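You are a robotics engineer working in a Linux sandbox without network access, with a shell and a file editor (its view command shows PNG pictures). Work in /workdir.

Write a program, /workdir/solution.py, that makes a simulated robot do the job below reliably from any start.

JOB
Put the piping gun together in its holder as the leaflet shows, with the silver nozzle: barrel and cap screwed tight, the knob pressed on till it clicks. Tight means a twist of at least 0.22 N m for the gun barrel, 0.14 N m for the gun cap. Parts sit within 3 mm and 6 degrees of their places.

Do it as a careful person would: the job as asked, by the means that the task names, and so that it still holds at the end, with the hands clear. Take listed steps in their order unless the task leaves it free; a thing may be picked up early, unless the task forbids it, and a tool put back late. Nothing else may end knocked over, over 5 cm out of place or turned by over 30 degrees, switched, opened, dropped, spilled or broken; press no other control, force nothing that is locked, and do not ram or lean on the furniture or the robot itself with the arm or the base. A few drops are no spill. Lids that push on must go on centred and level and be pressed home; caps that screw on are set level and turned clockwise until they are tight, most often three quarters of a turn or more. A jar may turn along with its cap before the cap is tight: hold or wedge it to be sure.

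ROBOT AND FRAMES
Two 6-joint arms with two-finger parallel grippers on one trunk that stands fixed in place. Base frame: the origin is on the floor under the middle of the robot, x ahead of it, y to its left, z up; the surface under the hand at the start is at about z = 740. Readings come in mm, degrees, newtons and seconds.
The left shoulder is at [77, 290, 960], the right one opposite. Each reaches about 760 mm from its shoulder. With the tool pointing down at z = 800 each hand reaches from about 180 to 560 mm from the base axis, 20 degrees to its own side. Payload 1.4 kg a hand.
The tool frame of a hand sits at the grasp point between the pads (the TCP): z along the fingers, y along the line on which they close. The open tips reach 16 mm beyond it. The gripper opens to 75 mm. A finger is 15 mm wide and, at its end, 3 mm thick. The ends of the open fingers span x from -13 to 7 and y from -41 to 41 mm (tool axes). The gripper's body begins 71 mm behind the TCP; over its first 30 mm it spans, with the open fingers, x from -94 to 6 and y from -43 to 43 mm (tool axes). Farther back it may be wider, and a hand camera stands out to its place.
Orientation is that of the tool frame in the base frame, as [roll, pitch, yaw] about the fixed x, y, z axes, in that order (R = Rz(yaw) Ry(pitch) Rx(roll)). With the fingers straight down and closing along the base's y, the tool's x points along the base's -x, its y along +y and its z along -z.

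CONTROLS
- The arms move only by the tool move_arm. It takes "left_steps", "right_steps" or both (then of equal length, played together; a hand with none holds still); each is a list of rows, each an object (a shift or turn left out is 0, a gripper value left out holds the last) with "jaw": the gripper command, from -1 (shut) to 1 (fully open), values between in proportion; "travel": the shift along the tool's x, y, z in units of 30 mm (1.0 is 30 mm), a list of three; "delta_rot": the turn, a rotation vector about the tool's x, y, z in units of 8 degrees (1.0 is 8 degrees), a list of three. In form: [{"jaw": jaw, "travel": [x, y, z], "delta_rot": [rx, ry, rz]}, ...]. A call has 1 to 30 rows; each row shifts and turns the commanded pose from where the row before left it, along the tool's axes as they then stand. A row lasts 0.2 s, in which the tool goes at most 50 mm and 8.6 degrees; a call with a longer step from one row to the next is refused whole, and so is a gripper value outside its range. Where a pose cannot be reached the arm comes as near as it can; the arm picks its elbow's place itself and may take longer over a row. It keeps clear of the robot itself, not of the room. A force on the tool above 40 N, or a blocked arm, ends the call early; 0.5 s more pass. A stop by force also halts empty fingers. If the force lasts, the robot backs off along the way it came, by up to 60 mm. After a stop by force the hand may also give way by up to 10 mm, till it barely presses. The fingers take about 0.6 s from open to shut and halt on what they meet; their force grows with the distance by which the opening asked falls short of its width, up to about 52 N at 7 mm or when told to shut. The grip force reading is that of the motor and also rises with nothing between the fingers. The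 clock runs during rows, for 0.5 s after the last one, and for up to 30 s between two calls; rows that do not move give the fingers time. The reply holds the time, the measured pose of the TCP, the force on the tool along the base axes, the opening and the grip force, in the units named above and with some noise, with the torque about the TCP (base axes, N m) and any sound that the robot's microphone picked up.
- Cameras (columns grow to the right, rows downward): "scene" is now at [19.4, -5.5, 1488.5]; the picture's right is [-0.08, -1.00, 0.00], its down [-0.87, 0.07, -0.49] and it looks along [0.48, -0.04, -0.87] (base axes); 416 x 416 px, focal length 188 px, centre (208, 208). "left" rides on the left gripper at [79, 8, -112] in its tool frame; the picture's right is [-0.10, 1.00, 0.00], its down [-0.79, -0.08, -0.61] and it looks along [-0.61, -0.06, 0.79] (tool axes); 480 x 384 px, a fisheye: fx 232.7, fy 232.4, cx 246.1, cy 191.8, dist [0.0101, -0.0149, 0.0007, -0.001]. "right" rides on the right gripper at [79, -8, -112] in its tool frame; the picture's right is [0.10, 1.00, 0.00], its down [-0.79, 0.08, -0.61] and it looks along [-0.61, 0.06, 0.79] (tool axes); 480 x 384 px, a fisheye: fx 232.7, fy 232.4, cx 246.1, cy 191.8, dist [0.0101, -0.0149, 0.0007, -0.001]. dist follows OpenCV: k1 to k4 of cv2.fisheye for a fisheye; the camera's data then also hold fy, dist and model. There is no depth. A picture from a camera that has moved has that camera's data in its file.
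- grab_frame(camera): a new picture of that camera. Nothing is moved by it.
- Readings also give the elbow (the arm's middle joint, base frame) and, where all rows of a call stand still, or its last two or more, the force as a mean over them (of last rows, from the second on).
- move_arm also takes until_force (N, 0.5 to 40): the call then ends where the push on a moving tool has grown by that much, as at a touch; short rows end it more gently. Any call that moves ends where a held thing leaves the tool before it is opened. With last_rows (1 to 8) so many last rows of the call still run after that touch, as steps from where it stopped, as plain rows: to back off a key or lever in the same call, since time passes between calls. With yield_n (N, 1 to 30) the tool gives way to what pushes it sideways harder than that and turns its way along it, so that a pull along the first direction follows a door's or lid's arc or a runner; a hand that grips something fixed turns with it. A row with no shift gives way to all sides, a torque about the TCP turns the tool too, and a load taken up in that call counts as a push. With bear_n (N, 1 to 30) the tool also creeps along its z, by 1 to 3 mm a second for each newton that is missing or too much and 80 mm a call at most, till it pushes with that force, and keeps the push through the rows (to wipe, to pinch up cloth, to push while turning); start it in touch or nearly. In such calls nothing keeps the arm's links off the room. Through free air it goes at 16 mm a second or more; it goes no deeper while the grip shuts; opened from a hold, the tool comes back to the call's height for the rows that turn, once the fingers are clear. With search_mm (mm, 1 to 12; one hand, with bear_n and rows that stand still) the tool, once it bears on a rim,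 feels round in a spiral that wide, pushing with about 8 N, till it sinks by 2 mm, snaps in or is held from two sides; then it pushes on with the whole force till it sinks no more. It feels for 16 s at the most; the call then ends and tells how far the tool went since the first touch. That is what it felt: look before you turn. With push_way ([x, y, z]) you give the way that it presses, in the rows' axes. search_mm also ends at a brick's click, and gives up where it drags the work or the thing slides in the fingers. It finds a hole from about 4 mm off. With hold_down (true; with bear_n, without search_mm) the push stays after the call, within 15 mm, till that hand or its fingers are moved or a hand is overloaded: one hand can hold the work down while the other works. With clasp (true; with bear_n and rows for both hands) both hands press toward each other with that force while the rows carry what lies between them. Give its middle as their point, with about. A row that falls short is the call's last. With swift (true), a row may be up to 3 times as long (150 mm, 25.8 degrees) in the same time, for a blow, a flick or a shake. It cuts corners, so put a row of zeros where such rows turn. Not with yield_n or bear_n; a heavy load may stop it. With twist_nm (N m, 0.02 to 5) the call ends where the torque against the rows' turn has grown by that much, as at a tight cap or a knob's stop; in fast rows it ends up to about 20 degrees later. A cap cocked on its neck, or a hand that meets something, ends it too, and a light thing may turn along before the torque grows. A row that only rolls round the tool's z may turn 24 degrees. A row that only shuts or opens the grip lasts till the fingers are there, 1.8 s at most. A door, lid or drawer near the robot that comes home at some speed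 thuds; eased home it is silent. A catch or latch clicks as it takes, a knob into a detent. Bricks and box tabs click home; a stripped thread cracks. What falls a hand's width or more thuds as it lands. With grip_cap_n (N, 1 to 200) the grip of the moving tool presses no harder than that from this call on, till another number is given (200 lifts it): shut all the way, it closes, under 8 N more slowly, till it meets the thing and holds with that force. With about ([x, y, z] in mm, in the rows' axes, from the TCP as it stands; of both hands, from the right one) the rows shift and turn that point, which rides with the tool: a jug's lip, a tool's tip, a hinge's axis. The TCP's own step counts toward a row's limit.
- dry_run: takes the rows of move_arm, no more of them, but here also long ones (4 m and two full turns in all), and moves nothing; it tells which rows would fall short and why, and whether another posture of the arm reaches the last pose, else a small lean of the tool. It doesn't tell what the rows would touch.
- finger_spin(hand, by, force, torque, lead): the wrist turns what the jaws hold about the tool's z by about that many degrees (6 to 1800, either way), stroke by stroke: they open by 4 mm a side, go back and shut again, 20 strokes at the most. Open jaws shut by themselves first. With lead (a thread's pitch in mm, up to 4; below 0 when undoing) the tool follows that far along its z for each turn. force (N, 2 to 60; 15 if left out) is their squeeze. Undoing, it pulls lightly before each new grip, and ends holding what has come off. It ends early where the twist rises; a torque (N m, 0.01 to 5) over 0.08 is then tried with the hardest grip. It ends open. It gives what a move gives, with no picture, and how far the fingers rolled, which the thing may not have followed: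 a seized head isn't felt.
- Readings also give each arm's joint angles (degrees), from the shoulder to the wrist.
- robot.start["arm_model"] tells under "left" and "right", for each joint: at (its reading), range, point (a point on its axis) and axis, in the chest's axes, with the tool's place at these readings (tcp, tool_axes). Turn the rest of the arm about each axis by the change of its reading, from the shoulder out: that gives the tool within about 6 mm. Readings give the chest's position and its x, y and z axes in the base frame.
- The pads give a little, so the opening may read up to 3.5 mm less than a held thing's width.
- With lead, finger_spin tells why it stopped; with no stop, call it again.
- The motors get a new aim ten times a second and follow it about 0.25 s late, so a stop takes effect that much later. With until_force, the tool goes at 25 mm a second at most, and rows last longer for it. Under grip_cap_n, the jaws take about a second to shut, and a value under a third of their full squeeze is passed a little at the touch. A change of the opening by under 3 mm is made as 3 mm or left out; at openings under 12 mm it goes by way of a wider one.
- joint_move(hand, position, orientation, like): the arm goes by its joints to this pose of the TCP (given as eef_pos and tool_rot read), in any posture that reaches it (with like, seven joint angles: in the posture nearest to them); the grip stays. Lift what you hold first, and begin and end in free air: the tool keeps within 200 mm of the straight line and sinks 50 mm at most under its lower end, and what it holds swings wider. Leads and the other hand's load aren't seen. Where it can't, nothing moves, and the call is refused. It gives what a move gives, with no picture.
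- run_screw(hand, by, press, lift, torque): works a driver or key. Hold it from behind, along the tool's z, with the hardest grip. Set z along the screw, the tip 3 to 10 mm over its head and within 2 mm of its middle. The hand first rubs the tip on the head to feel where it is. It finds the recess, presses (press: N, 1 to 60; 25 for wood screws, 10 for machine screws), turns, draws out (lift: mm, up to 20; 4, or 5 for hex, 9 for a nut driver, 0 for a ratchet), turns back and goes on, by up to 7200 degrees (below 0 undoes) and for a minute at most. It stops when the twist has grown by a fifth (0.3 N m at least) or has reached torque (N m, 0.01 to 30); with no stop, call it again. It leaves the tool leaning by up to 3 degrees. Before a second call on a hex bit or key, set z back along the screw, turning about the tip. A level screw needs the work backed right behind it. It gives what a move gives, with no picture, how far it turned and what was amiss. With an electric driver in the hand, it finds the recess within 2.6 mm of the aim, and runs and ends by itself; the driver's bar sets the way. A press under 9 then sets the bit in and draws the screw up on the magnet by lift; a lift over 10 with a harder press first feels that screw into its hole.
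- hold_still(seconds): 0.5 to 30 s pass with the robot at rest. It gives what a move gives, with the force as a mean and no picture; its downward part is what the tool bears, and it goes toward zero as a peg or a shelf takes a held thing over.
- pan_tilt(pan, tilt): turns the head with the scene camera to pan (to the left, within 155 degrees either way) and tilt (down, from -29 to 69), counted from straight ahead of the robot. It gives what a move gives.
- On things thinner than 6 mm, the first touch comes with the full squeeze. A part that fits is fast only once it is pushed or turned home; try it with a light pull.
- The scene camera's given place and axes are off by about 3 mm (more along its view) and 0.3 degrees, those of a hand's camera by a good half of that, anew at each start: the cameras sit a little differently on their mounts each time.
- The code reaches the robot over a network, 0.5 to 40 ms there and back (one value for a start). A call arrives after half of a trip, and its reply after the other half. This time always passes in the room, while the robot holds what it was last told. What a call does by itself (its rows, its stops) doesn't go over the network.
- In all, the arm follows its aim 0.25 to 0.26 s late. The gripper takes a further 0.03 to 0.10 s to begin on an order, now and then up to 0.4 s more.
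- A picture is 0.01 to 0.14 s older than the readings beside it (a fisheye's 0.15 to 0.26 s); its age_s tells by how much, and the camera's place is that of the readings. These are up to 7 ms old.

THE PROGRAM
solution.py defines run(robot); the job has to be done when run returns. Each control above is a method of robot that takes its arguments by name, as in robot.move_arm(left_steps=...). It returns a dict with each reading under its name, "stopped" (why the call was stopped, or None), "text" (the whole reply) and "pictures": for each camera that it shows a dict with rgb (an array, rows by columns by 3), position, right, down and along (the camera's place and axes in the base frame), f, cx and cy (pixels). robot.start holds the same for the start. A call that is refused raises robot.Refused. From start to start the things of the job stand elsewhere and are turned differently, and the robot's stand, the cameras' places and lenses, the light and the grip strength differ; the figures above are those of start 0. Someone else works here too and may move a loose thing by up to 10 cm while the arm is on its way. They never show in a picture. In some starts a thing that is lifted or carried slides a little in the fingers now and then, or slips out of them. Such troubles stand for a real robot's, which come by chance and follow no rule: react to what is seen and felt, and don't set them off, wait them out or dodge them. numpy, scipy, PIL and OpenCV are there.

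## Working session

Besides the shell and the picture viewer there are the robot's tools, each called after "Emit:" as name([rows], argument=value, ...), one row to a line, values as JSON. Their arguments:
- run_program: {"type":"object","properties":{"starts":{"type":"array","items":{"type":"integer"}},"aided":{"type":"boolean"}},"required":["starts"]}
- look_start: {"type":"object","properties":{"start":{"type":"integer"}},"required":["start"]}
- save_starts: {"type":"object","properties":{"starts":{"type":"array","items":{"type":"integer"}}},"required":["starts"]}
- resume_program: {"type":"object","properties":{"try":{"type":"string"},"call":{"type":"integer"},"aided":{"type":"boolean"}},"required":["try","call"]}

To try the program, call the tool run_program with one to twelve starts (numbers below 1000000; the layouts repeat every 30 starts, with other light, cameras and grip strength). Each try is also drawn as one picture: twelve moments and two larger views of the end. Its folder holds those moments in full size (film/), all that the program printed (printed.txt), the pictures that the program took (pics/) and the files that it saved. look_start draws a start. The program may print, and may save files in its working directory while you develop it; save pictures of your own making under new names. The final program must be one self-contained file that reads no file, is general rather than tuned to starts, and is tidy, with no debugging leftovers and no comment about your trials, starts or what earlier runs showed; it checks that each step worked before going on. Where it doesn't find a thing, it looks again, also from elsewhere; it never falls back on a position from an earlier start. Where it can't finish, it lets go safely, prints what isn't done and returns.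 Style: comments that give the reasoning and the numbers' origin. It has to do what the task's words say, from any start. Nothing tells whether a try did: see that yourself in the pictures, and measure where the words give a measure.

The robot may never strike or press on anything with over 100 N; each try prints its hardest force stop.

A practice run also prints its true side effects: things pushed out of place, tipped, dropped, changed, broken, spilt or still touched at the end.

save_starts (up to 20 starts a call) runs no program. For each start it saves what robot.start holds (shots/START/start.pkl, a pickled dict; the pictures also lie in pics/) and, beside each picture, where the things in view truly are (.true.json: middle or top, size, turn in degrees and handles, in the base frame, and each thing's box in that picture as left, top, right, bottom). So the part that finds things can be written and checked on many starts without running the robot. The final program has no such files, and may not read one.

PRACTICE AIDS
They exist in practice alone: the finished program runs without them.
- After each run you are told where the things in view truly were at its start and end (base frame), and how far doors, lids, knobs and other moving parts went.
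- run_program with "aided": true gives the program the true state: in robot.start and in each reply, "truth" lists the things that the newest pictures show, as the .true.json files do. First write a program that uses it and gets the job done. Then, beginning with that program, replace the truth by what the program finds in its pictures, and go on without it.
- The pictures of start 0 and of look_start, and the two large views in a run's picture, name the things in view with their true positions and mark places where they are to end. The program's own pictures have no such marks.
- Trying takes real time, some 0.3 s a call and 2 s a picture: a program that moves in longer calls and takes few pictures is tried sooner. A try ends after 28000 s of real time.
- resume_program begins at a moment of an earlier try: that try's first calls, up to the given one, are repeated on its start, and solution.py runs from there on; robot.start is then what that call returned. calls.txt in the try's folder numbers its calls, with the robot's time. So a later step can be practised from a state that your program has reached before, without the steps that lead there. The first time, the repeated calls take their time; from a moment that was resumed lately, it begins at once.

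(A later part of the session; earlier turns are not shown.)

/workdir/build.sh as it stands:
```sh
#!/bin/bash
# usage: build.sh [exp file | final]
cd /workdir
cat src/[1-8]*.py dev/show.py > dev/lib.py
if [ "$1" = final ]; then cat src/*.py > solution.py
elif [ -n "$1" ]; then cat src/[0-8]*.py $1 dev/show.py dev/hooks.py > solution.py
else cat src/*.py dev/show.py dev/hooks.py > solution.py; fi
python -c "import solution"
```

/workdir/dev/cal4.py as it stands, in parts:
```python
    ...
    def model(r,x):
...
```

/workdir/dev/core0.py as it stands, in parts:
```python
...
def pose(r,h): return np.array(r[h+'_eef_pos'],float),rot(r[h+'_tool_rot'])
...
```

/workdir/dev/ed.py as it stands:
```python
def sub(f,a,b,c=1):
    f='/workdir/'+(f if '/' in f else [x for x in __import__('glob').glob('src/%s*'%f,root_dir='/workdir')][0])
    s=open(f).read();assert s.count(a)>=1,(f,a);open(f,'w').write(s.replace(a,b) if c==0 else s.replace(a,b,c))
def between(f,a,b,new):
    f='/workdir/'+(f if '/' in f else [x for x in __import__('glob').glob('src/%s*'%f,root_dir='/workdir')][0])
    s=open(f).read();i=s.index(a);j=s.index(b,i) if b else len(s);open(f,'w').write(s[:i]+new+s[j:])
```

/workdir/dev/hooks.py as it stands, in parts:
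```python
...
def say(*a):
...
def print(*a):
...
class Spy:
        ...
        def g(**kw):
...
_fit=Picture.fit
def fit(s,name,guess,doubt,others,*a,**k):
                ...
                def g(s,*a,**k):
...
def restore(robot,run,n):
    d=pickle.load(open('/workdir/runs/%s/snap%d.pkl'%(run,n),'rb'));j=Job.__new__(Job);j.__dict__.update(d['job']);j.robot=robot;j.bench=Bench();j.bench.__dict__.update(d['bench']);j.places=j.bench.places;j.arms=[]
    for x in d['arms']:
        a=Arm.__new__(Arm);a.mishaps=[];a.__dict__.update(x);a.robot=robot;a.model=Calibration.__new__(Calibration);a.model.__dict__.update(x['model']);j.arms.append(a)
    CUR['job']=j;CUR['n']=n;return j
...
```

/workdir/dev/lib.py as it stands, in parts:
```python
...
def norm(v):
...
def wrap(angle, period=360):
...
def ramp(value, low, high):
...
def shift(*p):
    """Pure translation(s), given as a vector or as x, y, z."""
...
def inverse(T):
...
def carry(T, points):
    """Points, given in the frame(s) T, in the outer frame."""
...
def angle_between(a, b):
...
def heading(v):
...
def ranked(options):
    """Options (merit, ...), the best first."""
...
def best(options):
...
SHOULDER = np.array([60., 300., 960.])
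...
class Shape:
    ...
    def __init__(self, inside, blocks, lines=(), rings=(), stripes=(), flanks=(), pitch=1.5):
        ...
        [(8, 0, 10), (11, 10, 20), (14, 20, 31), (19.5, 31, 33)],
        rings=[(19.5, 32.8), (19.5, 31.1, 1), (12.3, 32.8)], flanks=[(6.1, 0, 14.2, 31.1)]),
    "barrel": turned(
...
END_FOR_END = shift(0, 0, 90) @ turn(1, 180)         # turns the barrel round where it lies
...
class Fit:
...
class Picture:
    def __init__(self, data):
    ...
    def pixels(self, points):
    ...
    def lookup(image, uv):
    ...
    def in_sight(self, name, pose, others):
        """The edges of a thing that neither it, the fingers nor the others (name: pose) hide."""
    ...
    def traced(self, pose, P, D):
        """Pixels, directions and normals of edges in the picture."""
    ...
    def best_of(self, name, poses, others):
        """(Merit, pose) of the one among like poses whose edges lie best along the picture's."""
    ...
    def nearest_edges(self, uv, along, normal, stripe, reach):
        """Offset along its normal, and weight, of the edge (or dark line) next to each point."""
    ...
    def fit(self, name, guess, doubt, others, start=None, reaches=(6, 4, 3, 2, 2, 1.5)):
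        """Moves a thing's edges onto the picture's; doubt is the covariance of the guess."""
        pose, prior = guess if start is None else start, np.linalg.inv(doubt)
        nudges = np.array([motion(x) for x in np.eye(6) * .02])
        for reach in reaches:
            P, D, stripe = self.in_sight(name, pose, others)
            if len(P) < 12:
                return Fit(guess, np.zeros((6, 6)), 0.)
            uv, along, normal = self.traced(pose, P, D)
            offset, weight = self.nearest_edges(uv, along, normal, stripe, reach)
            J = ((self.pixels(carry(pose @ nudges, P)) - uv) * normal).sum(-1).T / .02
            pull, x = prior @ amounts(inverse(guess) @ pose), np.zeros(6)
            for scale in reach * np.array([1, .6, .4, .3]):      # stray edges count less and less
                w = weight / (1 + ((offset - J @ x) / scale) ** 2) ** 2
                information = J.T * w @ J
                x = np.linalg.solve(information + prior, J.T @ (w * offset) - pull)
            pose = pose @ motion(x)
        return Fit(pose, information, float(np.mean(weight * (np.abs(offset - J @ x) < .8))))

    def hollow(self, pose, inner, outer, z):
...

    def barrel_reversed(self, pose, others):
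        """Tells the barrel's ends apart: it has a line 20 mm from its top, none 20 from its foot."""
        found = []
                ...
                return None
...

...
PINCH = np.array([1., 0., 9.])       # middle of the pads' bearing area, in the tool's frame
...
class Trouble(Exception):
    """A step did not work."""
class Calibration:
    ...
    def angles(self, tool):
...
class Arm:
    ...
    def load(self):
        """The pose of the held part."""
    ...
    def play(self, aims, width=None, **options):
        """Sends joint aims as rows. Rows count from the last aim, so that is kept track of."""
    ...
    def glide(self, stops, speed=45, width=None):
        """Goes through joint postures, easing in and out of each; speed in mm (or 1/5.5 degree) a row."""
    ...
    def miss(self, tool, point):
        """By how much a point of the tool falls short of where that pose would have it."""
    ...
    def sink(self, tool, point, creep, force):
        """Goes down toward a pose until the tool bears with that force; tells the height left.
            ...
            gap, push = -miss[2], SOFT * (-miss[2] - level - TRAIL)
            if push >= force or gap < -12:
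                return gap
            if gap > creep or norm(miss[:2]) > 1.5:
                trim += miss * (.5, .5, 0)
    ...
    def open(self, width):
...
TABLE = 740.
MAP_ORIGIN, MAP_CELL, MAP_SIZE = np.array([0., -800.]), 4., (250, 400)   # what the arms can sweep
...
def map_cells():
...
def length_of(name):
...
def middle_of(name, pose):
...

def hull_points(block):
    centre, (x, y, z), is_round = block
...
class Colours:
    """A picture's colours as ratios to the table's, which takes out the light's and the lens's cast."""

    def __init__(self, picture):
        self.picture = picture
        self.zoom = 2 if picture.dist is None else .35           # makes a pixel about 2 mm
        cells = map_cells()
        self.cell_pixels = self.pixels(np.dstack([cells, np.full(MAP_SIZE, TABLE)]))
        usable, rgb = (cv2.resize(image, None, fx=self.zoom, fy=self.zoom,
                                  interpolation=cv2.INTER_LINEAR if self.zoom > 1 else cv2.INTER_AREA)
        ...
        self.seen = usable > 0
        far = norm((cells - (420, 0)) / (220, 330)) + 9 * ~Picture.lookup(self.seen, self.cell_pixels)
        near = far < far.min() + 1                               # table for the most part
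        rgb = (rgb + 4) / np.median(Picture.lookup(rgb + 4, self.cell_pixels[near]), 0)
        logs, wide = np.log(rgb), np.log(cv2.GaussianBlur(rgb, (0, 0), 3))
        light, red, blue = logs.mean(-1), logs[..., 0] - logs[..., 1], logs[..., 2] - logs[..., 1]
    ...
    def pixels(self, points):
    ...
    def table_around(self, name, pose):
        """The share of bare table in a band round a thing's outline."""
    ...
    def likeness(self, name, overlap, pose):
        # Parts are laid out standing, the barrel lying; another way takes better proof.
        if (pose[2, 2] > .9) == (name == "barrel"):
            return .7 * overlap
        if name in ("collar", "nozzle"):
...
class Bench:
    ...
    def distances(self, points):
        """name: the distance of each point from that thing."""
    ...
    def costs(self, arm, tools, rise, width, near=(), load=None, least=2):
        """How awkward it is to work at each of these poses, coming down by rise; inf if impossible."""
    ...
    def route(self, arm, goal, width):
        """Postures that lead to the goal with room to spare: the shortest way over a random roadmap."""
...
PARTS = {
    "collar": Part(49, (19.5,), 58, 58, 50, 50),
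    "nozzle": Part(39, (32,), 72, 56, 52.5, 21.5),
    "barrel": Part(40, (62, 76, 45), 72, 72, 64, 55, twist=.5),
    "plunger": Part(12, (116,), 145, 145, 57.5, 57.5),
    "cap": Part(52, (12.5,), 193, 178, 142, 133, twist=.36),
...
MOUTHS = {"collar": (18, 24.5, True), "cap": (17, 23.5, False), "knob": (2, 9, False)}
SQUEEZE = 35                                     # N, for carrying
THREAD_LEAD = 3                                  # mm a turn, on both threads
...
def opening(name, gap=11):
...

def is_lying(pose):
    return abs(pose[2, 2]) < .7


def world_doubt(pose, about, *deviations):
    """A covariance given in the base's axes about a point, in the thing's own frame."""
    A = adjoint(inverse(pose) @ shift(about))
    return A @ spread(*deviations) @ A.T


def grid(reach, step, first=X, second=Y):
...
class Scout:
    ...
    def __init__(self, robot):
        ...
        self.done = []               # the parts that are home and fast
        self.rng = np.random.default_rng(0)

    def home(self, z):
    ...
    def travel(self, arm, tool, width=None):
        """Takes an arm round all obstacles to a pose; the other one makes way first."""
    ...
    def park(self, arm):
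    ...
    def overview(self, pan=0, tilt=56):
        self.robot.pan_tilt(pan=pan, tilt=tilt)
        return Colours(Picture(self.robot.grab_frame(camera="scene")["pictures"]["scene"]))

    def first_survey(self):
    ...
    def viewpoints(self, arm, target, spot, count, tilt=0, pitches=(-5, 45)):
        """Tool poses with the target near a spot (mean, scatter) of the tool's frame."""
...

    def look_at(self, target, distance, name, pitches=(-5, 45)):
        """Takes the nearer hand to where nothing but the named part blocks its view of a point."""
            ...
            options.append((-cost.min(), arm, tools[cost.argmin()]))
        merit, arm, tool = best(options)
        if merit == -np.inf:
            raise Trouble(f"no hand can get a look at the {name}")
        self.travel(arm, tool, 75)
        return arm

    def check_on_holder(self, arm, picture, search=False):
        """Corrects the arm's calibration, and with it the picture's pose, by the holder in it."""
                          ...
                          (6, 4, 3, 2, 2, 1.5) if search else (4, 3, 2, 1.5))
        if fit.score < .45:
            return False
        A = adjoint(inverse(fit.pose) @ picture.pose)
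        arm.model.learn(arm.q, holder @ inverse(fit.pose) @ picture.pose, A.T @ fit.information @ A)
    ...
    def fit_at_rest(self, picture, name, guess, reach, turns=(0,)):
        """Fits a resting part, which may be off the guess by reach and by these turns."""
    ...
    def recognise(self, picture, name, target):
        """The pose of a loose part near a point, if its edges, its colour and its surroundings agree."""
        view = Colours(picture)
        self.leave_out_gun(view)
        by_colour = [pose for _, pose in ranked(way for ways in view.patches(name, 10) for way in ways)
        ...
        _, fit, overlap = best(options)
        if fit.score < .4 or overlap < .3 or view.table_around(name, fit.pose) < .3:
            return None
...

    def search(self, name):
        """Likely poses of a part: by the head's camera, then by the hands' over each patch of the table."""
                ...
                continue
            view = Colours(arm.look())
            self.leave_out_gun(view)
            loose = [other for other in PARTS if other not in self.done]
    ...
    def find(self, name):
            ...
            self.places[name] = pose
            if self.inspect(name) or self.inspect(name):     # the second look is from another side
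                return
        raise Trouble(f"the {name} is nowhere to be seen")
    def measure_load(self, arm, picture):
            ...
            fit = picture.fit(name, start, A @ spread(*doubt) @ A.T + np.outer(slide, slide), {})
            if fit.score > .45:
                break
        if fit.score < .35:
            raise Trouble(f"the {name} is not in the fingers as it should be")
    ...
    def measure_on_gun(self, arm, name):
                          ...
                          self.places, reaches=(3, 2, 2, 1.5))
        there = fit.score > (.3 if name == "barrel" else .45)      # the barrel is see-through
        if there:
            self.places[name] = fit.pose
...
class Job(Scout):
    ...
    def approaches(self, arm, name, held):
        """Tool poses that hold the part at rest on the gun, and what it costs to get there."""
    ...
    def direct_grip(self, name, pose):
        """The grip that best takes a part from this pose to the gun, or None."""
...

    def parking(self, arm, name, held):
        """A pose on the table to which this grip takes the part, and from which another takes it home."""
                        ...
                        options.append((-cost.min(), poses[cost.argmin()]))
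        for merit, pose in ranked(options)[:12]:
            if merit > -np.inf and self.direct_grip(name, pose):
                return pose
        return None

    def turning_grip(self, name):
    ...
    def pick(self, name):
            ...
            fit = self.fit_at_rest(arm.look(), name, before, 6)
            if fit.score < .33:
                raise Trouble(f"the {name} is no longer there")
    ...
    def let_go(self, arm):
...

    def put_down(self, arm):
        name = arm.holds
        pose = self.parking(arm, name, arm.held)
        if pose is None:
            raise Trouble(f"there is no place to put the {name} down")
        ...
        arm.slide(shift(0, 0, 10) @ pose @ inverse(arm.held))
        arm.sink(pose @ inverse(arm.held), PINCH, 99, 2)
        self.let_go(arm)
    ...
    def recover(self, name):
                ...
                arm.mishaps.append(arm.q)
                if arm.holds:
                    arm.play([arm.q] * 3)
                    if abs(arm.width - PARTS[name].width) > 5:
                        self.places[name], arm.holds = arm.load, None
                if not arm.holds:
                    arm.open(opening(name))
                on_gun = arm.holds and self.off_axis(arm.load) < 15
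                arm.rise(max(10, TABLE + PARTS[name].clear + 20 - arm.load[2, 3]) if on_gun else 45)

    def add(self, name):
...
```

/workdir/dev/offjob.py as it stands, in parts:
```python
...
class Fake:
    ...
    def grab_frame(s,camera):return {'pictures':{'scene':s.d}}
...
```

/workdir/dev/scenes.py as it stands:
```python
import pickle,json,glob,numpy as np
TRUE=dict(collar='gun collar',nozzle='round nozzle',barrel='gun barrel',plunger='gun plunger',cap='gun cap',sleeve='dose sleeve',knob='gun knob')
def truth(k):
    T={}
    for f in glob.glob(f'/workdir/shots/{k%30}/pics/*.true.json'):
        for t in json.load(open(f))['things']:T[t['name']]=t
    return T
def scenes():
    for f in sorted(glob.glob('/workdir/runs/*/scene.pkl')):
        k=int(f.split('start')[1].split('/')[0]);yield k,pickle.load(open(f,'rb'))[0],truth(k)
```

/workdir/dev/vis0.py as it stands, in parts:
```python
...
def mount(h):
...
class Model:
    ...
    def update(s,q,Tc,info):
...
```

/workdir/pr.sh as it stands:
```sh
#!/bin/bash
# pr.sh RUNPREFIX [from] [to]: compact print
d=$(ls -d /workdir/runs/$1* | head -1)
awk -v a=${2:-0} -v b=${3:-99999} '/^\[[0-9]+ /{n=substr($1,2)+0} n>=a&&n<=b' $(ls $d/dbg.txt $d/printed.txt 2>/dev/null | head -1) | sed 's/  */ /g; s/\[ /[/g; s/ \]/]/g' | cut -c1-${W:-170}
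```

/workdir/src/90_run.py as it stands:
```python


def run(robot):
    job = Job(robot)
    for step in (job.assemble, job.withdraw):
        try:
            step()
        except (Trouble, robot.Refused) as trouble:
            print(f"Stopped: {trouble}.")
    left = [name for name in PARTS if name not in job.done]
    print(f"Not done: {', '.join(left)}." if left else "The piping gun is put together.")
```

View /workdir/v/a.png

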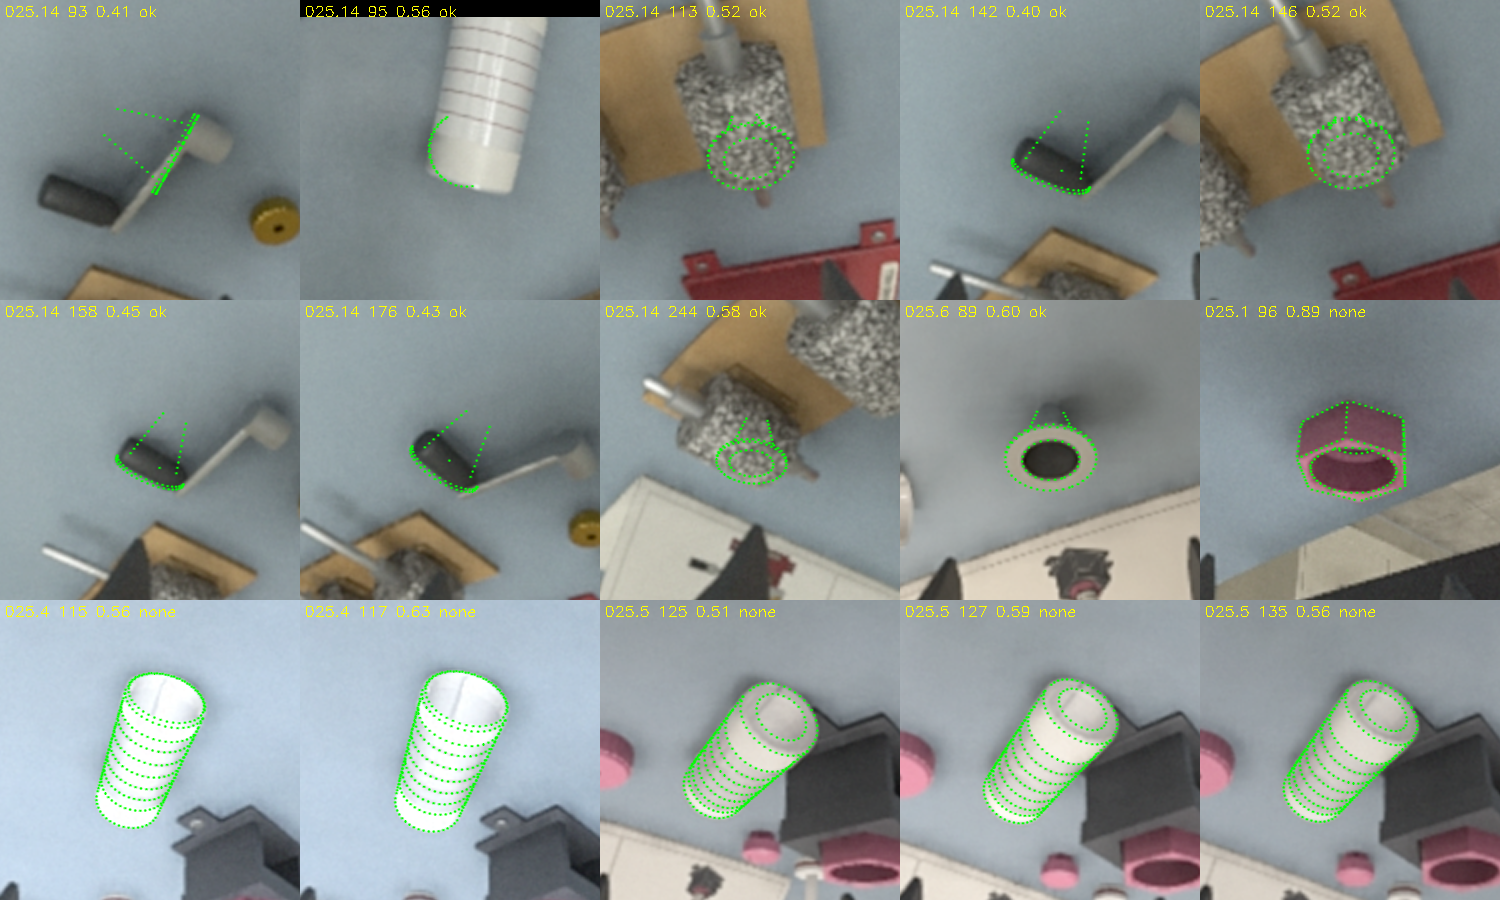

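```bash
cd /workdir; cat > dev/t_bar.py <<'E'
from offjob import *
import glob
np.set_printoptions(precision=2)
R=[]
for d in sorted(glob.glob('/workdir/runs/025_start*')):
    D=pickle.load(open(d+'/log.pkl','rb'));B={}
    for f in D['log']:
        if f['kind']=='fit' and f['name']=='barrel' and f['others'] and is_lying(f['pose']) and f['score']>B.get(f['n'],{'score':.4})['score']:B[f['n']]=f
    for n,f in B.items():
        p=Picture(D['pics'][n]);p.pose=f['cam'];p.usable=np.frombuffer(zlib.decompress(f['usable']),'u1').reshape(p.usable.shape)
        T=D['pics'][n]['truth'];t=[x for x in (T['things'] if isinstance(T,dict) else T) if x['name']=='gun barrel'][0]
        P0=f['pose'] if abs(wrap(heading(f['pose'][:3,2])-t['yaw']))<90 else f['pose']@END_FOR_END;row=[]
        for pose in(P0,P0@END_FOR_END):
            r=_fit(p,'barrel',pose,world_doubt(pose,middle_of('barrel',pose),3,3,1,.5,.5,3),f['others'],reaches=(3,2,1.5)) if 0 else S._fit(p,'barrel',pose,world_doubt(pose,middle_of('barrel',pose),3,3,1,.5,.5,3),f['others'],reaches=(3,2,1.5))
            P,Dr,st=p.in_sight('barrel',r.pose,f['others']);o,w=p.nearest_edges(*p.traced(r.pose,P,Dr),st,1.5);rad=norm(P[:,:2])
            row+=[r.score]+[w[m].mean() if m.sum()>7 else np.nan for m in(st&(P[:,2]>65),st&(P[:,2]<65),rad<14,np.abs(P[:,2]-77.5)+np.abs(Dr[:,2])<.01,np.abs(P[:,2]-19.8)+np.abs(Dr[:,2])<.01)]
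        R.append(row)
        if not row[1]-row[7]>.35:print(d[-7:],n,np.array(row[:6]),np.array(row[6:]),'view %.0f'%angle_between(P0[:3,2],p.pose[:3,3]-middle_of('barrel',P0)))
R=np.array(R);print(len(R),'score stripe70 stripes ring13 ring77 ring20');print('right',np.nanmedian(R[:,:6],0),np.nanmin(R[:,:6],0));print('wrong',np.nanmedian(R[:,6:],0),np.nanmax(R[:,6:],0));print('dscore min',np.sort(R[:,0]-R[:,6])[:6])
E
cd dev; python t_bar.py
```

```text
start11 122 [0.62 0.16 0.62 0.56 0.35 1.  ] [0.73 0.66 0.62  nan 0.81 0.65] view 109
start11 124 [0.6  0.06 0.76  nan 0.34 0.78] [0.68 0.79 0.77  nan 0.4  0.81] view 100
start11 126 [0.65 0.11 0.79  nan 0.33 0.96] [0.73 0.94 0.79  nan 0.46 0.88] view 101
_start4 115 [0.56 0.31 0.31  nan 0.66 0.57] [0.47 0.1  0.31 0.18 0.36 0.76] view 46
_start4 117 [0.63 0.32 0.41  nan 0.73 0.8 ] [0.5  0.17 0.41 0.19 0.42 0.77] view 43
_start4 125 [0.62 0.48 0.38  nan 0.68 0.72] [0.51 0.16 0.38 0.14 0.37 0.89] view 46
_start5 125 [0.51 0.15 0.18 0.45 0.82 0.9 ] [0.46 0.04 0.18  nan 0.35 0.44] view 143
_start5 127 [0.58 0.19 0.3  0.52 0.84 0.89] [0.52 0.   0.31  nan 0.35 0.47] view 136
_start5 135 [0.55 0.17 0.22 0.49 0.78 0.89] [0.49 0.   0.23  nan 0.33 0.53] view 135
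_start5 137 [0.57 0.16 0.32 0.56 0.78 0.61] [0.53 0.   0.32  nan 0.36 0.5 ] view 131
_start6 128 [0.72 0.55 0.59 0.84 0.97 0.77] [0.61 0.24 0.59  nan 0.4  0.87] view 135
_start8 116 [0.52 0.31 0.17  nan 0.54 0.84] [0.41 0.   0.17 0.09 0.46 0.74] view 27
_start8 118 [0.43 0.11 0.09  nan 0.64 0.86] [0.33 0.02 0.1  0.09 0.89 0.64] view 19
_start8 128 [0.49 0.16 0.13  nan 0.47 0.82] [0.37 0.   0.12 0.05 0.47 0.61] view 26
_start8 130 [0.41 0.09 0.05  nan 0.72 0.79] [0.31 0.01 0.06 0.06 0.75 0.62] view 19
_start8 140 [0.5  0.23 0.11  nan 0.54 0.82] [0.4  0.   0.11 0.05 0.47 0.66] view 26
_start8 142 [0.43 0.08 0.07  nan 0.69 0.8 ] [0.33 0.03 0.07 0.09 0.87 0.66] view 18
_start8 152 [0.5  0.25 0.14  nan 0.44 0.8 ] [0.39 0.   0.14 0.06 0.5  0.69] view 26
_start8 154 [0.46 0.08 0.06  nan 0.71 0.85] [0.34 0.   0.07 0.08 0.73 0.58] view 19
_start8 168 [0.48 0.07 0.33 0.12 0.36 0.95] [0.65 0.41 0.33  nan 0.73 0.79] view 125
_start8 170 [0.51 0.01 0.38 0.04 0.33 0.86] [0.63 0.42 0.38  nan 0.7  0.68] view 138
_start8 172 [0.47 0.03 0.29 0.04 0.36 0.92] [0.57 0.51 0.29  nan 0.72 0.78] view 144
46 score stripe70 stripes ring13 ring77 ring20
right [0.62 0.44 0.48 0.56 0.66 0.8 ] [0.41 0.01 0.05 0.04 0.33 0.42]
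wrong [0.56 0.02 0.48 0.09 0.35 0.78] [0.73 0.94 0.87 0.19 0.89 0.99]
dscore min [-0.18 -0.12 -0.11 -0.1  -0.08 -0.07]
```

```bash
cd /workdir; cat > dev/t_coh.py <<'E'
from offjob import *
import glob
np.set_printoptions(precision=2)
def score2(p,name,pose,others):
    P,D,st=p.in_sight(name,pose,others)
    if len(P)<12:return [0,0,0]
    uv,al,n=p.traced(pose,P,D);o,w=p.nearest_edges(uv,al,n,st,1.5);w=w*(np.abs(o)<.9);out=[w.mean()]
    for s in(1.,2.):
        G=cv2.GaussianBlur(p.grain,(0,0),s);g=p.lookup(G,uv+n*o[:,None]);nx,ny=n.T
        c=(g*np.c_[nx*nx,2*nx*ny,ny*ny]).sum(1)/(g[:,0]+g[:,2]+1e-9);out.append((w*ramp(c,.6,.85)).mean())
    return out
R={}
for d in sorted(glob.glob('/workdir/runs/025_start*')):
    D=pickle.load(open(d+'/log.pkl','rb'));B={}
    for f in D['log']:
        if f['kind']=='fit' and f['score']>B.get((f['n'],f['name']),{'score':.3})['score']:B[f['n'],f['name']]=f
    for (n,name),f in B.items():
        if name=='holder' and n%3:continue
        p=Picture(D['pics'][n]);p.pose=f['cam'];p.usable=np.frombuffer(zlib.decompress(f['usable']),'u1').reshape(p.usable.shape)
        k=name+(' hand' if not f['others'] else ' gun' if norm((f['pose']-f['others']['holder'])[:2,3])<20 else ' table')
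        if d.endswith('14') and name=='nozzle' and n>80:k='nozzle FALSE'
        R.setdefault(k,[]).append(score2(p,name,f['pose'],f['others']))
for k,r in sorted(R.items()):r=np.array(r);print(k,len(r),'min',r.min(0),'med',np.median(r,0),'max',r.max(0))
E
cd dev; python t_coh.py
```

```text
barrel gun 20 min [0.39 0.35 0.33] med [0.59 0.47 0.46] max [0.74 0.57 0.54]
barrel hand 27 min [0.59 0.47 0.47] med [0.71 0.56 0.55] max [0.81 0.65 0.61]
barrel table 46 min [0.45 0.33 0.28] med [0.65 0.45 0.42] max [0.8  0.56 0.53]
cap gun 18 min [0.63 0.59 0.55] med [0.85 0.82 0.79] max [0.96 0.92 0.91]
cap hand 26 min [0.68 0.65 0.61] med [0.95 0.91 0.87] max [1.   0.97 0.92]
cap table 35 min [0.35 0.34 0.33] med [0.75 0.74 0.73] max [0.93 0.93 0.91]
collar gun 10 min [0.66 0.57 0.53] med [0.76 0.68 0.64] max [0.83 0.77 0.75]
collar hand 30 min [0.52 0.51 0.51] med [0.73 0.7  0.68] max [0.84 0.82 0.8 ]
collar table 77 min [0.46 0.44 0.43] med [0.68 0.65 0.64] max [0.93 0.88 0.85]
holder gun 133 min [0.56 0.52 0.47] med [0.74 0.65 0.61] max [1.   0.87 0.84]
holder table 1 min [0.69 0.63 0.59] med [0.69 0.63 0.59] max [0.69 0.63 0.59]
knob gun 18 min [0.73 0.67 0.63] med [0.78 0.72 0.7 ] max [0.84 0.79 0.76]
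knob hand 27 min [0.6  0.52 0.47] med [0.73 0.66 0.61] max [0.88 0.77 0.73]
knob table 30 min [0.45 0.43 0.42] med [0.69 0.67 0.67] max [0.9  0.86 0.84]
nozzle FALSE 10 min [0.39 0.16 0.06] med [0.57 0.23 0.13] max [0.63 0.28 0.22]
nozzle gun 9 min [0.67 0.61 0.53] med [0.83 0.77 0.7 ] max [0.97 0.91 0.88]
nozzle hand 27 min [0.72 0.68 0.67] med [0.87 0.81 0.77] max [0.94 0.9  0.9 ]
nozzle table 28 min [0.62 0.59 0.59] med [0.81 0.8  0.79] max [1. 1. 1.]
plunger gun 13 min [0.38 0.35 0.32] med [0.56 0.48 0.45] max [0.92 0.82 0.75]
plunger hand 27 min [0.59 0.58 0.58] med [0.74 0.68 0.66] max [0.92 0.86 0.84]
plunger table 27 min [0.77 0.67 0.6 ] med [0.82 0.77 0.74] max [0.92 0.88 0.86]
sleeve gun 9 min [0.69 0.65 0.62] med [0.8  0.74 0.68] max [0.92 0.85 0.81]
sleeve hand 34 min [0.59 0.55 0.49] med [0.78 0.7  0.67] max [0.89 0.86 0.83]
sleeve table 33 min [0.49 0.46 0.43] med [0.75 0.74 0.71] max [1.   0.89 0.84]
```

```bash
cd /workdir; PYTHONPATH=dev python - <<'E'
from ed import *
sub('60','''        near = far < far.min() + 1                               # table for the most part''','''        near = far < max(1, far.min() + .4)                      # table for the most part''')
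sub('30','''        rings=[(19.5, 32.8), (19.5, 31.1, 1), (12.3, 32.8)], flanks''','''        rings=[(19.5, 32.8), (19.5, 31.1, 1), (12.3, 32.8), (6.1, 0)], flanks''')
sub('40','''        return Fit(pose, information, float(np.mean(weight * (np.abs(offset - J @ x) < .8))))
''','''        found = weight * (np.abs(offset - J @ x) < .8) * self.straight(uv + normal * offset[:, None], normal)
        return Fit(pose, information, float(found.sum() / max(len(P), 40)))    # a glimpse proves little

    def straight(self, uv, normal):
        """1 where the edges round a pixel run as expected, 0 on speckle, which has edges every way."""
        xx, xy, yy = self.lookup(cv2.GaussianBlur(self.grain, (0, 0), 1.5), uv).T
        nx, ny = normal.T
        return ramp((xx * nx * nx + 2 * xy * nx * ny + yy * ny * ny) / (xx + yy + 1e-9), .6, .85)
''')
between('40','    def barrel_reversed',None,'''    def last_line(self, pose, others):
        """How plainly the barrel's line 20 mm from its top shows; there is none 20 from its foot."""
        P, D, stripe = self.in_sight("barrel", pose, others)
        last = stripe & (P[:, 2] > 65)
        if last.sum() < 8:
            return 0.
        return self.nearest_edges(*self.traced(pose, P[last], D[last]), stripe[last], 1.5)[1].mean()
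''')
between('80','        if fit.score < .4 or overlap','    def search(self','''        if fit.score < .3 or overlap < .4 or view.table_around(name, fit.pose) < .3:
            return None
        if name != "barrel":
            return fit.pose
        (merit, pose), (other, _) = ranked(
            (end.score + picture.last_line(end.pose, self.places) / 2, end.pose)
            for end in (fit, self.fit_at_rest(picture, name, fit.pose @ END_FOR_END, 2)))
        return pose if merit - other > .06 else None

    def inspect(self, name):
        """Measures from close by where a loose part is and which way up; tells whether it is there.

        If it does not rest as the parts are laid out, views from two sides have to agree.
        """
        seen = False
        for look in range(4):
            guess = self.places[name]
            target = middle_of(name, guess)
            mouth = guess[:3, 2] * (seen and name == "nozzle" and is_lying(guess))
            arm = self.look_at(target, 85 + .6 * length_of(name), name, facing=Z + mouth)
            pose = self.recognise(arm.look(), name, target)
            if pose is None:
                if look and not seen:
                    break
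                continue
            self.places[name] = pose
            if as_laid_out(name, pose) or seen and (
                    norm(middle_of(name, pose) - target) < 8 and angle_between(pose[:3, 2], guess[:3, 2]) < 15):
                return True
            seen = True
        return False

''')
sub('80','''            if self.inspect(name) or self.inspect(name):     # the second look is from another side
''','''            if self.inspect(name):
''')
between('80','    def look_at(','        merit, arm, tool = best(options)','''    def look_at(self, target, distance, name, pitches=(-15, 45), facing=Z):
        """Takes the nearer hand to where nothing but the named part blocks its view of a point."""
        options = []
        for arm in self.arms:
            tools = self.viewpoints(arm, target, ((15, 0, distance), (5, 5, 15)), 90, pitches=pitches)
            eyes = carry(tools, arm.model.mount[:3, 3])
            gap = np.min([d for n, d in self.bench.distances(np.linspace(eyes, target, 12)[:-2]).items()
                          if n not in (name, "table")], (0, 1))
            cost = (self.bench.costs(arm, tools, 0, 75, least=20) + 4 * ramp(gap, 35, 0)
                    + angle_between(eyes - target, facing) / 30
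                    + sum(3 * ramp(norm(eyes - eye), 110, 40) for eye in self.eyes[-2:])    # a new side
                    + norm(target - SHOULDER * [1, arm.side, 1]) / 100)
            options.append((-cost.min(), arm, tools[cost.argmin()]))
''')
sub('80','''        self.travel(arm, tool, 75)
        return arm
''','''        self.travel(arm, tool, 75)
        self.eyes.append(carry(tool, arm.model.mount[:3, 3]))
        return arm
''')
sub('80','''        self.rng = np.random.default_rng(0)
''','''        self.eyes = []               # the places from which the hands have looked
        self.rng = np.random.default_rng(0)
''')
sub('dev/hooks.py',"j=Job.__new__(Job);j.__dict__.update(d['job'])","j=Job.__new__(Job);j.eyes=[];j.__dict__.update(d['job'])")
sub('60','''def hull_points(block):''','''def is_lying(pose):
    return abs(pose[2, 2]) < .7


def as_laid_out(name, pose):
    """Parts are laid out standing as they go into the gun; only the barrel lies."""
    return is_lying(pose) if name == "barrel" else pose[2, 2] > .7


def hull_points(block):''')
sub('80','''def is_lying(pose):
    return abs(pose[2, 2]) < .7


''','')
sub('60','''        # Parts are laid out standing, the barrel lying; another way takes better proof.
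        if (pose[2, 2] > .9) == (name == "barrel"):
            return .7 * overlap''','''        if not as_laid_out(name, pose):
            return .7 * overlap''')
sub('80',"        if fit.score < .45:\n            return False\n        A = adjoint","        if fit.score < .38:\n            return False\n        A = adjoint")
sub('80',"            if fit.score > .45:\n                break\n        if fit.score < .35:","            if fit.score > .42:\n                break\n        if fit.score < .3:")
sub('80','''        there = fit.score > (.3 if name == "barrel" else .45)      # the barrel is see-through
''','''        there = fit.score > PRESENT
''')
sub('80',"            if fit.score < .33:","            if fit.score < PRESENT:")
sub('80','''SQUEEZE = 35 ''','''PRESENT = .25        # least share of its edges that shows a part; a bare place has under 0.15
SQUEEZE = 35 ''')
E
./build.sh; cd dev; time python t_rec.py | grep -o '^[^ ]*\|[0-9]*..-[A-Z]* [0-9./]*' | tr '\n' ' '; python t_rec.py | grep start14 | grep -o '[0-9]*no [0-9./]*' | tr '\n' ' '
```

```text
_start1 41co-NONE 0.82/0.96/0.00 139co-NONE 0.76/0.97/0.00 start10 start11 start13 start14 91no-NONE 0.15/ 93no-WRONG 0.36/0.53/0.69 95no-WRONG 0.42/0.63/0.83 97no-WRONG 0.45/0.41/0.64 113no-NONE 0.14/ 126no-NONE 0.17/ 128no-NONE 0.17/ 130no-NONE 0.25/ 142no-NONE 0.19/ 144no-NONE 0.19/ 146no-NONE 0.23/ 158no-WRONG 0.39/0.58/0.72 160no-NONE 0.24/ 162no-NONE 0.26/ 174no-WRONG 0.31/0.78/0.83 176no-WRONG 0.30/0.78/0.81 178no-NONE 0.22/ 190no-NONE 0.12/ 192no-NONE 0.14/ 194no-NONE 0.27/ 207no-NONE 0.17/ 209no-NONE 0.21/ 211no-NONE 0.26/ 223no-NONE 0.24/ 225no-WRONG 0.31/0.78/0.79 227no-NONE 0.31/ 240no-NONE 0.31/ 242no-NONE 0.21/ 244no-NONE 0.24/ _start3 _start4 120ba-NONE 0.11/ 122ba-NONE 0.10/ _start5 130ba-NONE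 0.19/ 132ba-NONE 0.30/ _start6 _start7 _start8 _start9 77no 0.98/0.88/0.99 87no 0.55/0.73/1.00 89no 0.49/0.77/1.00 121no 0.35/0.77/1.00 123no 0.34/0.72/1.00 138no 0.39/0.73/1.00 140no 0.37/0.78/1.00 154no 0.44/0.78/1.00 156no 0.34/0.78/1.00 170no 0.42/0.76/1.00 172no 0.55/0.75/1.00 186no 0.40/0.76/1.00 188no 0.36/0.75/1.00 202no 0.34/0.78/1.00 204no 0.35/0.78/1.00 219no 0.44/0.76/1.00 221no 0.35/0.72/0.97 235no 0.35/0.78/1.00 237no 0.46/0.76/1.00 
real	1m32.593s
user	1m32.642s
sys	0m0.128s
```

```bash
cd /workdir; PYTHONPATH=dev python - <<'E'
from ed import *
sub('60','''    def __init__(self, picture):
        self.picture = picture
        self.zoom = 2 if picture.dist is None else .35           # makes a pixel about 2 mm
        cells = map_cells()
        self.cell_pixels = self.pixels(np.dstack([cells, np.full(MAP_SIZE, TABLE)]))
''','''    def __init__(self, picture, ground):
        """ground: cells of the map that are bare table for the most part."""
        self.picture = picture
        self.zoom = 2 if picture.dist is None else .35           # makes a pixel about 2 mm
        self.cell_pixels = self.pixels(np.dstack([map_cells(), np.full(MAP_SIZE, TABLE)]))
''')
sub('60','''        far = norm((cells - (420, 0)) / (220, 330)) + 9 * ~Picture.lookup(self.seen, self.cell_pixels)
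        near = far < max(1, far.min() + .4)                      # table for the most part
        rgb = (rgb + 4) / np.median(Picture.lookup(rgb + 4, self.cell_pixels[near]), 0)
''','''        sample = self.cell_pixels[ground & Picture.lookup(self.seen, self.cell_pixels)]
        if not len(sample):
            raise Trouble("the table is not in sight")
        rgb = (rgb + 4) / np.median(Picture.lookup(rgb + 4, sample), 0)
''')
sub('80','''        return Colours(Picture(self.robot.grab_frame(camera="scene")["pictures"]["scene"]))
''','''        return Colours(Picture(self.robot.grab_frame(camera="scene")["pictures"]["scene"]),
                       norm((map_cells() - (420, 0)) / (220, 330)) < 1)      # in front of the robot
''')
sub('80',"        view = Colours(picture)\n","        view = Colours(picture, self.bench.open_cells)\n")
sub('80',"            view = Colours(arm.look())\n","            view = Colours(arm.look(), self.bench.open_cells)\n")
E
./build.sh; cd dev; python t_rec.py | grep -v start14| awk '{for(i=2;i<=NF;i+=2){split($(i+1),a,"/"); if($i~/-/||a[3]<.8||a[2]<.8)printf "%s %s %s; ",$1,$i,$(i+1)}}'; cat t_sv2.py; rm /tmp/jobs.pkl; python t_feas.py | grep 'ERR\|NONE\|MISS'
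```

```text
_start1 41co 0.82/0.96/0.74; _start4 120ba-NONE 0.11/; _start4 122ba-NONE 0.10/; _start4 296pl 0.65/0.76/0.83; _start5 130ba-NONE 0.15/; _start5 132ba-NONE 0.28/; _start9 133ba 0.37/0.98/0.77; from offjob import *
from plot import grid as G
ims=[]
for k,d,T in scenes():
    j=job_for(d);v=j.overview();F=j.sort_out(v);s=''
    for n in PARTS:
        t=T.get(TRUE[n]);c=F.get(n,[])
        if t is None:continue
        good=[x for x in c if norm((middle_of(n,x[1])-t['centre'])[:2])<25];bad=[x[0] for x in c if norm((middle_of(n,x[1])-t['centre'])[:2])>=25]
        g=good[0][0] if good else 0
        if g<.55 or g-max(bad+[0])<.12 or (good[0][1][2,2]>.9)==(n=='barrel'):
            s+=' %s %.2f/%.2f'%(n,g,max(bad+[0]))
            uv=v.picture.pixels(np.array(t['centre'],float)).astype(int);im=cv2.resize(d['rgb'][uv[1]-20:uv[1]+20,uv[0]-20:uv[0]+20,::-1],(200,200),interpolation=cv2.INTER_CUBIC);cv2.putText(im,'%d %s'%(k,n),(2,14),0,.5,(0,255,255));ims.append(im)
    if s:print(k,s)
G(ims[:24],6)
```

```bash
cd /workdir; W=120 ./pr.sh 025_start3 503 580 | grep -v 'fit holder' | sed 's/spin [-0-9.]* //; s/ Mz.*//' | awk 'NR%2==0 || !/\. sleeve/' | tail -48
```

```text
[518 710] sink sleeve left gap 43.52 away -0.41 side -0.42 pitch 54 Fz 5.20
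[518 710] > rub 2.50
[519 714] . sleeve [0.7 0.4 194.7] tilt [-0.4 0.3] lead [-22.2 11.2 -30.8] F [0.7, -0.3, 5.8]
[521 716] . sleeve [1.1 0.8 196.] tilt [-0.2 0.3] lead [-1. -0.1 -2.8] F [-0.4, -0.4, -0.7]
[523 718] . sleeve [2.7 -0.1 196.2] tilt [-0.8 0.6] lead [-5.1 0.9 -7.1] F [-1.5, 1.1, 0.1]
[525 719] . sleeve [-3.8 4.5 187.6] tilt [0.8 -0.6] lead [-11.6 4.6 -16.] F [0.6, 0.3, 0.0]
[527 721] . sleeve [0.2 -1.2 158.5] tilt [0. 0.1] lead [-5. 0.2 -4.9] F [-0.7, 0.0, 1.1]
[529 723] . sleeve [-0.3 -1. 155.1] tilt [-0.2 0.3] lead [-12.4 6.6 -15.9] F [1.1, 0.2, 2.2]
[531 724] . sleeve [-1.1 -0.8 154.5] tilt [-0.1 0.1] lead [-19.9 13. -28.6] F [0.7, 0.0, 2.4]
[531 724] sink sleeve left gap 3.54 away 0.02 side 1.32 pitch 53 Fz 2.40
[531 724] > rub 5
[533 730] . sleeve [3. -1.9 154.7] tilt [-0.7 0.4] lead [-1.7 -0.4 -0.9] F [-3.1, 0.7, -0.2]
[535 731] . sleeve [2.4 -1.4 154.8] tilt [-0.8 0.6] lead [-6.7 2.6 -6.] F [1.2, -1.4, 1.4]
[537 732] . sleeve [-0. -0.7 154.6] tilt [-0.7 0.6] lead [-20.6 14.4 -25.3] F [1.5, -0.7, 3.0]
[537 732] sink sleeve left gap 3.63 away 0.53 side 0.39 pitch 54 Fz 3.00
[538 734] . sleeve [2. -1.1 155.3] tilt [-0.6 0.8] lead [-2. 0.4 -0.7] F [-0.1, -0.1, -2.1]
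[540 736] . sleeve [1.1 0.4 198.7] tilt [0.3 0.2] lead [-1.1 -0.4 2.3] F [-1.8, 0.6, -0.6]
[541 736] fit sleeve 0.69 d [0.05 0.05 0.01 -0.18 -0.09 0.01] mid [381.9 46.6 949.7] tilt 0.2 [394.0, 41.0, 949.0] yaw 1
[541 736] fit sleeve 0.66 d [4.73 2.85 0.63 1.85 -3.4 -0.06] mid [380.6 48. 949.7] tilt 0.2 [394.0, 41.0, 949.0] yaw 158
[541 736] load sleeve moved [0. -0.1 -0.1 -0.1 -0. 0.2] 
[542 736] . sleeve [0.9 0.5 198.9] tilt [0.2 -0.] lead [-2.8 -1.1 0.6] F [1.1, -0.6, 0.0]
[544 738] . sleeve [0.7 0.5 198.5] tilt [0.2 0.] lead [-3.4 -1.6 -2.] F [-0.2, -0.6, 1.0]
[546 739] . sleeve [0.5 0.1 196.9] tilt [0. 0.1] lead [-3.6 -1.8 -3.5] F [0.8, 0.2, 0.2]
[548 741] . sleeve [1.3 -0.4 196.] tilt [-0.5 0.4] lead [-4.9 -1.4 -5.6] F [1.1, -0.4, 1.6]
[550 742] . sleeve [0.4 0.1 195.] tilt [-0.4 0.4] lead [-17.2 8.3 -23.4] F [-2.7, 0.9, 3.7]
[551 743] sink sleeve left gap 43.75 away -0.41 side -0.34 pitch 54 Fz 4.30
[551 743] > rub 2.50
[552 747] . sleeve [0.5 0. 194.9] tilt [-0.5 0.] lead [-22.3 12.1 -30.7] F [-0.1, 0.7, 4.6]
[554 749] . sleeve [0.9 1.4 195.9] tilt [-0.2 0.1] lead [-5.4 -0.9 -2.9] F [0.4, -0.3, 2.3]
[556 750] . sleeve [0.6 -0.1 196.1] tilt [-0.5 0.3] lead [-5.8 -0.7 -6.] F [0.4, -0.3, 1.1]
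[558 752] . sleeve [-0.1 1.3 195.1] tilt [-0.4 0.1] lead [-17.8 7.4 -23.5] F [1.4, 0.5, 4.1]
[559 752] sink sleeve left gap 43.72 away -1.32 side -0.57 pitch 53 Fz 3.80
[559 752] > rub 5
[560 756] . sleeve [-0.4 0. 195.] tilt [-0.3 -0.1] lead [-22.5 12.1 -31.1] F [0.5, 1.2, 6.4]
[562 758] . sleeve [-0.3 -0.2 196.] tilt [-0.2 0.3] lead [-1.6 0. -2.6] F [-0.4, -0.4, 0.8]
[564 760] . sleeve [0.9 -0.7 195.6] tilt [-0.5 0.4] lead [-2.4 0.7 -5.1] F [-0.3, -1.1, 0.6]
[566 761] . sleeve [-0.7 0.6 190.9] tilt [0.2 0.] lead [-1.5 0. -4.] F [-0.5, 0.0, -0.7]
[568 763] . sleeve [-0.4 0.5 187.7] tilt [0. 0.2] lead [-2.3 0.4 -4.2] F [-2.8, 0.8, -0.3]
[570 764] . sleeve [-7.3 5.7 165.2] tilt [2.1 -1.2] lead [-4.1 1.5 -6.3] F [2.4, -0.7, 0.4]
[572 766] . sleeve [2.7 -0.3 155.1] tilt [-0.3 0.2] lead [-5.6 -0.2 -7.2] F [-0.5, 0.3, 1.5]
[574 768] . sleeve [2. -0.2 154.3] tilt [-0.8 0.5] lead [-20. 9.7 -23.7] F [0.3, 0.6, 2.1]
[575 769] sink sleeve left gap 2.97 away 1.21 side -1.15 pitch 54 Fz 3.40
[575 769] > let_go left
[576 770] . sleeve [4.4 -1. 156.4] tilt [-0.8 0.7] lead [-2.7 0.8 -2.4] F [-3.2, 1.3, -1.0]
[577 772] !! move_arm None {'heard': 'thud'}
[577 772] . sleeve [5.2 -1.5 157.] tilt [-1. 0.9] lead [-3.5 1.2 -3.] F [-0.5, 0.2, -0.1]
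[578 773] > confirm sleeve 155 left
[579 773] fit sleeve 0.10 d [-0.09 -0.12 0.77 0.23 -0.19 0.] mid [380.5 46. 903.8] tilt 0.3 [481.0, 0.0, 752.0] yaw 33.0
```

```bash
cd /workdir; PYTHONPATH=dev python - <<'E'
from ed import *
sub('50','''            if push >= force or gap < -12:
                return gap
''','''            deflected = gap < creep and norm(miss[:2]) > 5       # it is sliding down the outside
            if push >= force or gap < -12 or deflected:
                return gap
''')
sub('80','''        for merit, pose in ranked(options)[:12]:
            if merit > -np.inf and self.direct_grip(name, pose):
                return pose
        return None
''','''        poses = [pose for merit, pose in ranked(options)[:12] if merit > -np.inf]
        return next((pose for pose in poses if for_good or self.direct_grip(name, pose)), None)
''')
sub('80','''    def parking(self, arm, name, held):''','''    def parking(self, arm, name, held, for_good=False):''')
sub('80','''    def put_down(self, arm):
        name = arm.holds
        pose = self.parking(arm, name, arm.held)
''','''    def put_down(self, arm, for_good=False):
        name = arm.holds
        pose = self.parking(arm, name, arm.held, for_good)
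''')
sub('80','''            if arm.holds:
                self.put_down(arm)
        for arm in self.arms:
            self.park(arm)''','''            try:
                if arm.holds:
                    self.put_down(arm, for_good=True)
            except (Trouble, self.robot.Refused):        # then straight down, on whatever is there
                arm.sink(shift(0, 0, TABLE - arm.load[2, 3]) @ arm.tool, PINCH, np.inf, 2)
                self.let_go(arm)
        for arm in self.arms:
            self.park(arm)''')
sub('80',"arm.sink(pose @ inverse(arm.held), PINCH, 99, 2)","arm.sink(pose @ inverse(arm.held), PINCH, np.inf, 2)")
E
cat > exp/drop.py <<'E'

# ======== experiment: drop each part once
_put_on=Job.put_on
DROPPED=set()
def put_on_drop(s,arm):
    name=arm.holds
    if name in DROPPED:return _put_on(s,arm)
    DROPPED.add(name);rng=np.random.default_rng(int(abs(arm.q).sum()*1000))
    part=PARTS[name];tools,cost=s.approaches(arm,name,arm.held)
    if cost.min()<np.inf and rng.random()<.7:
        goal=arm.model.angles(shift(0,0,part.clear+20-part.rest)@tools[cost.argmin()])
        way=s.bench.route(arm,goal,arm.width);f=rng.uniform(.15,.7)
        arm.glide([arm.q+f*(way[0]-arm.q)])
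    say('DROP',name,arm.load[:3,3].round(),'tilt',angle_between(arm.load[:3,2],Z))
    arm.play([arm.aim]*4,opening(name,6),grip_cap_n=200)
    raise Trouble('test drop of the '+name)
Job.put_on=put_on_drop
E
cat src/90_run.py >> exp/drop.py; ./build.sh exp/drop.py; cat > dev/t_empty.py <<'E'
from offjob import *
import glob,re
for d in sorted(glob.glob('/workdir/runs/025_start*')):
    D=pickle.load(open(d+'/log.pkl','rb'));out=[];last={}
    for f in D['log']:
        if f['kind']=='fit' and f['name']!='holder' and f['others'] and norm((f['pose']-f['others']['holder'])[:2,3])<20 and f['score']>.35:last[f['name']]=f
    for name,nxt in zip(PARTS,list(PARTS)[1:]):
        if name not in last:continue
        f=last[name];p=Picture(D['pics'][f['n']]);p.pose=f['cam'];p.usable=np.frombuffer(zlib.decompress(f['usable']),'u1').reshape(p.usable.shape)
        O=dict(f['others']);O[name]=f['pose'];part=PARTS[nxt];h=np.arange(part.seat-3,(part.rest if part.twist else part.seat)+10)
        st=p.best_of(nxt,O['holder']@shift(np.outer(h,Z)),O)[1];r=p.fit(nxt,st,world_doubt(st,middle_of(nxt,st),.7,.7,1.5,1.5,1.5,3),O,reaches=(3,2,2,1.5))
        out.append('%s %.2f(%.0f)'%(nxt[:3],r.score,r.pose[2,3]-740-part.seat))
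    print(d[-7:],*out)
E
cd dev; python t_empty.py
```

```text
_start1
start10 noz 0.52(-2) bar 0.07(-3) plu 0.00(-1) cap 0.16(9) sle 0.03(-4) kno 0.05(-3)
start11 noz 0.28(-3) bar 0.12(-3) plu 0.02(8) cap 0.09(6) sle 0.04(-3) kno 0.09(4)
start13 noz 0.34(-1) bar 0.15(-3) plu 0.06(-1) cap 0.14(8) sle 0.08(-4) kno 0.10(-2)
start14 noz 0.25(-3)
_start3 noz 0.25(-4) bar 0.11(-3) plu 0.00(1) cap 0.03(10) sle 0.05(-3) kno 0.05(7)
_start4 noz 0.15(-1) bar 0.10(-2) plu 0.03(1) cap 0.17(15) sle 0.05(-3) kno 0.05(8)
_start5 noz 0.49(-3) bar 0.16(-0) plu 0.05(0) cap 0.19(15) sle 0.05(-3) kno 0.02(8)
_start6 noz 0.27(-1) bar 0.11(-3) plu 0.09(7) cap 0.12(19) sle 0.02(-3) kno 0.10(9)
_start7
_start8 noz 0.37(-2) bar 0.08(-3) plu 0.05(-2) cap 0.14(9) sle 0.04(-3) kno 0.04(-0)
_start9 noz 0.08(-0) bar 0.12(-2) plu 0.00(-3) cap 0.25(-4) sle 0.04(-3) kno 0.07(7)
```

```bash
cd /workdir; cat > dev/t_empty2.py <<'E'
from offjob import *
import glob,re
for d in sorted(glob.glob('/workdir/runs/025_start*')):
    D=pickle.load(open(d+'/log.pkl','rb'));out=[];last={}
    for f in D['log']:
        if f['kind']=='fit' and f['name'] in('collar','nozzle') and f['others'] and norm((f['pose']-f['others']['holder'])[:2,3])<20 and f['score']>.35:last[f['name']]=f
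    for name,f in last.items():
        p=Picture(D['pics'][f['n']]);p.pose=f['cam'];p.usable=np.frombuffer(zlib.decompress(f['usable']),'u1').reshape(p.usable.shape)
        O=dict(f['others']);O[name]=f['pose'];T=O['holder']@shift(0,0,21.5)
        P=p.in_sight('nozzle',T,O)[0];P=P[np.abs(norm(P[:,:2])-19.5)<.1]*(.87,.87,1)
        v=Colours(p,D['bench']['open_cells']);out.append('%s %d %.2f'%(name,len(P),Picture.lookup(v.maps['pink'],v.pixels(carry(T,P))).mean()))
    print(d[-7:],*out)
E
cd dev; python t_empty2.py
```

```text
_start1
start10 collar 37 1.00 nozzle 39 0.54
start11 collar 38 1.00 nozzle 39 0.64
start13 collar 40 1.00 nozzle 39 0.87
start14 collar 38 1.00
_start3 collar 38 1.00 nozzle 39 0.64
_start4 collar 38 1.00 nozzle 39 0.66
_start5 collar 42 1.00 nozzle 40 0.46
_start6 collar 38 1.00 nozzle 34 0.75
_start7
_start8 collar 38 1.00 nozzle 39 0.84
_start9 collar 37 1.00 nozzle 40 0.62
```

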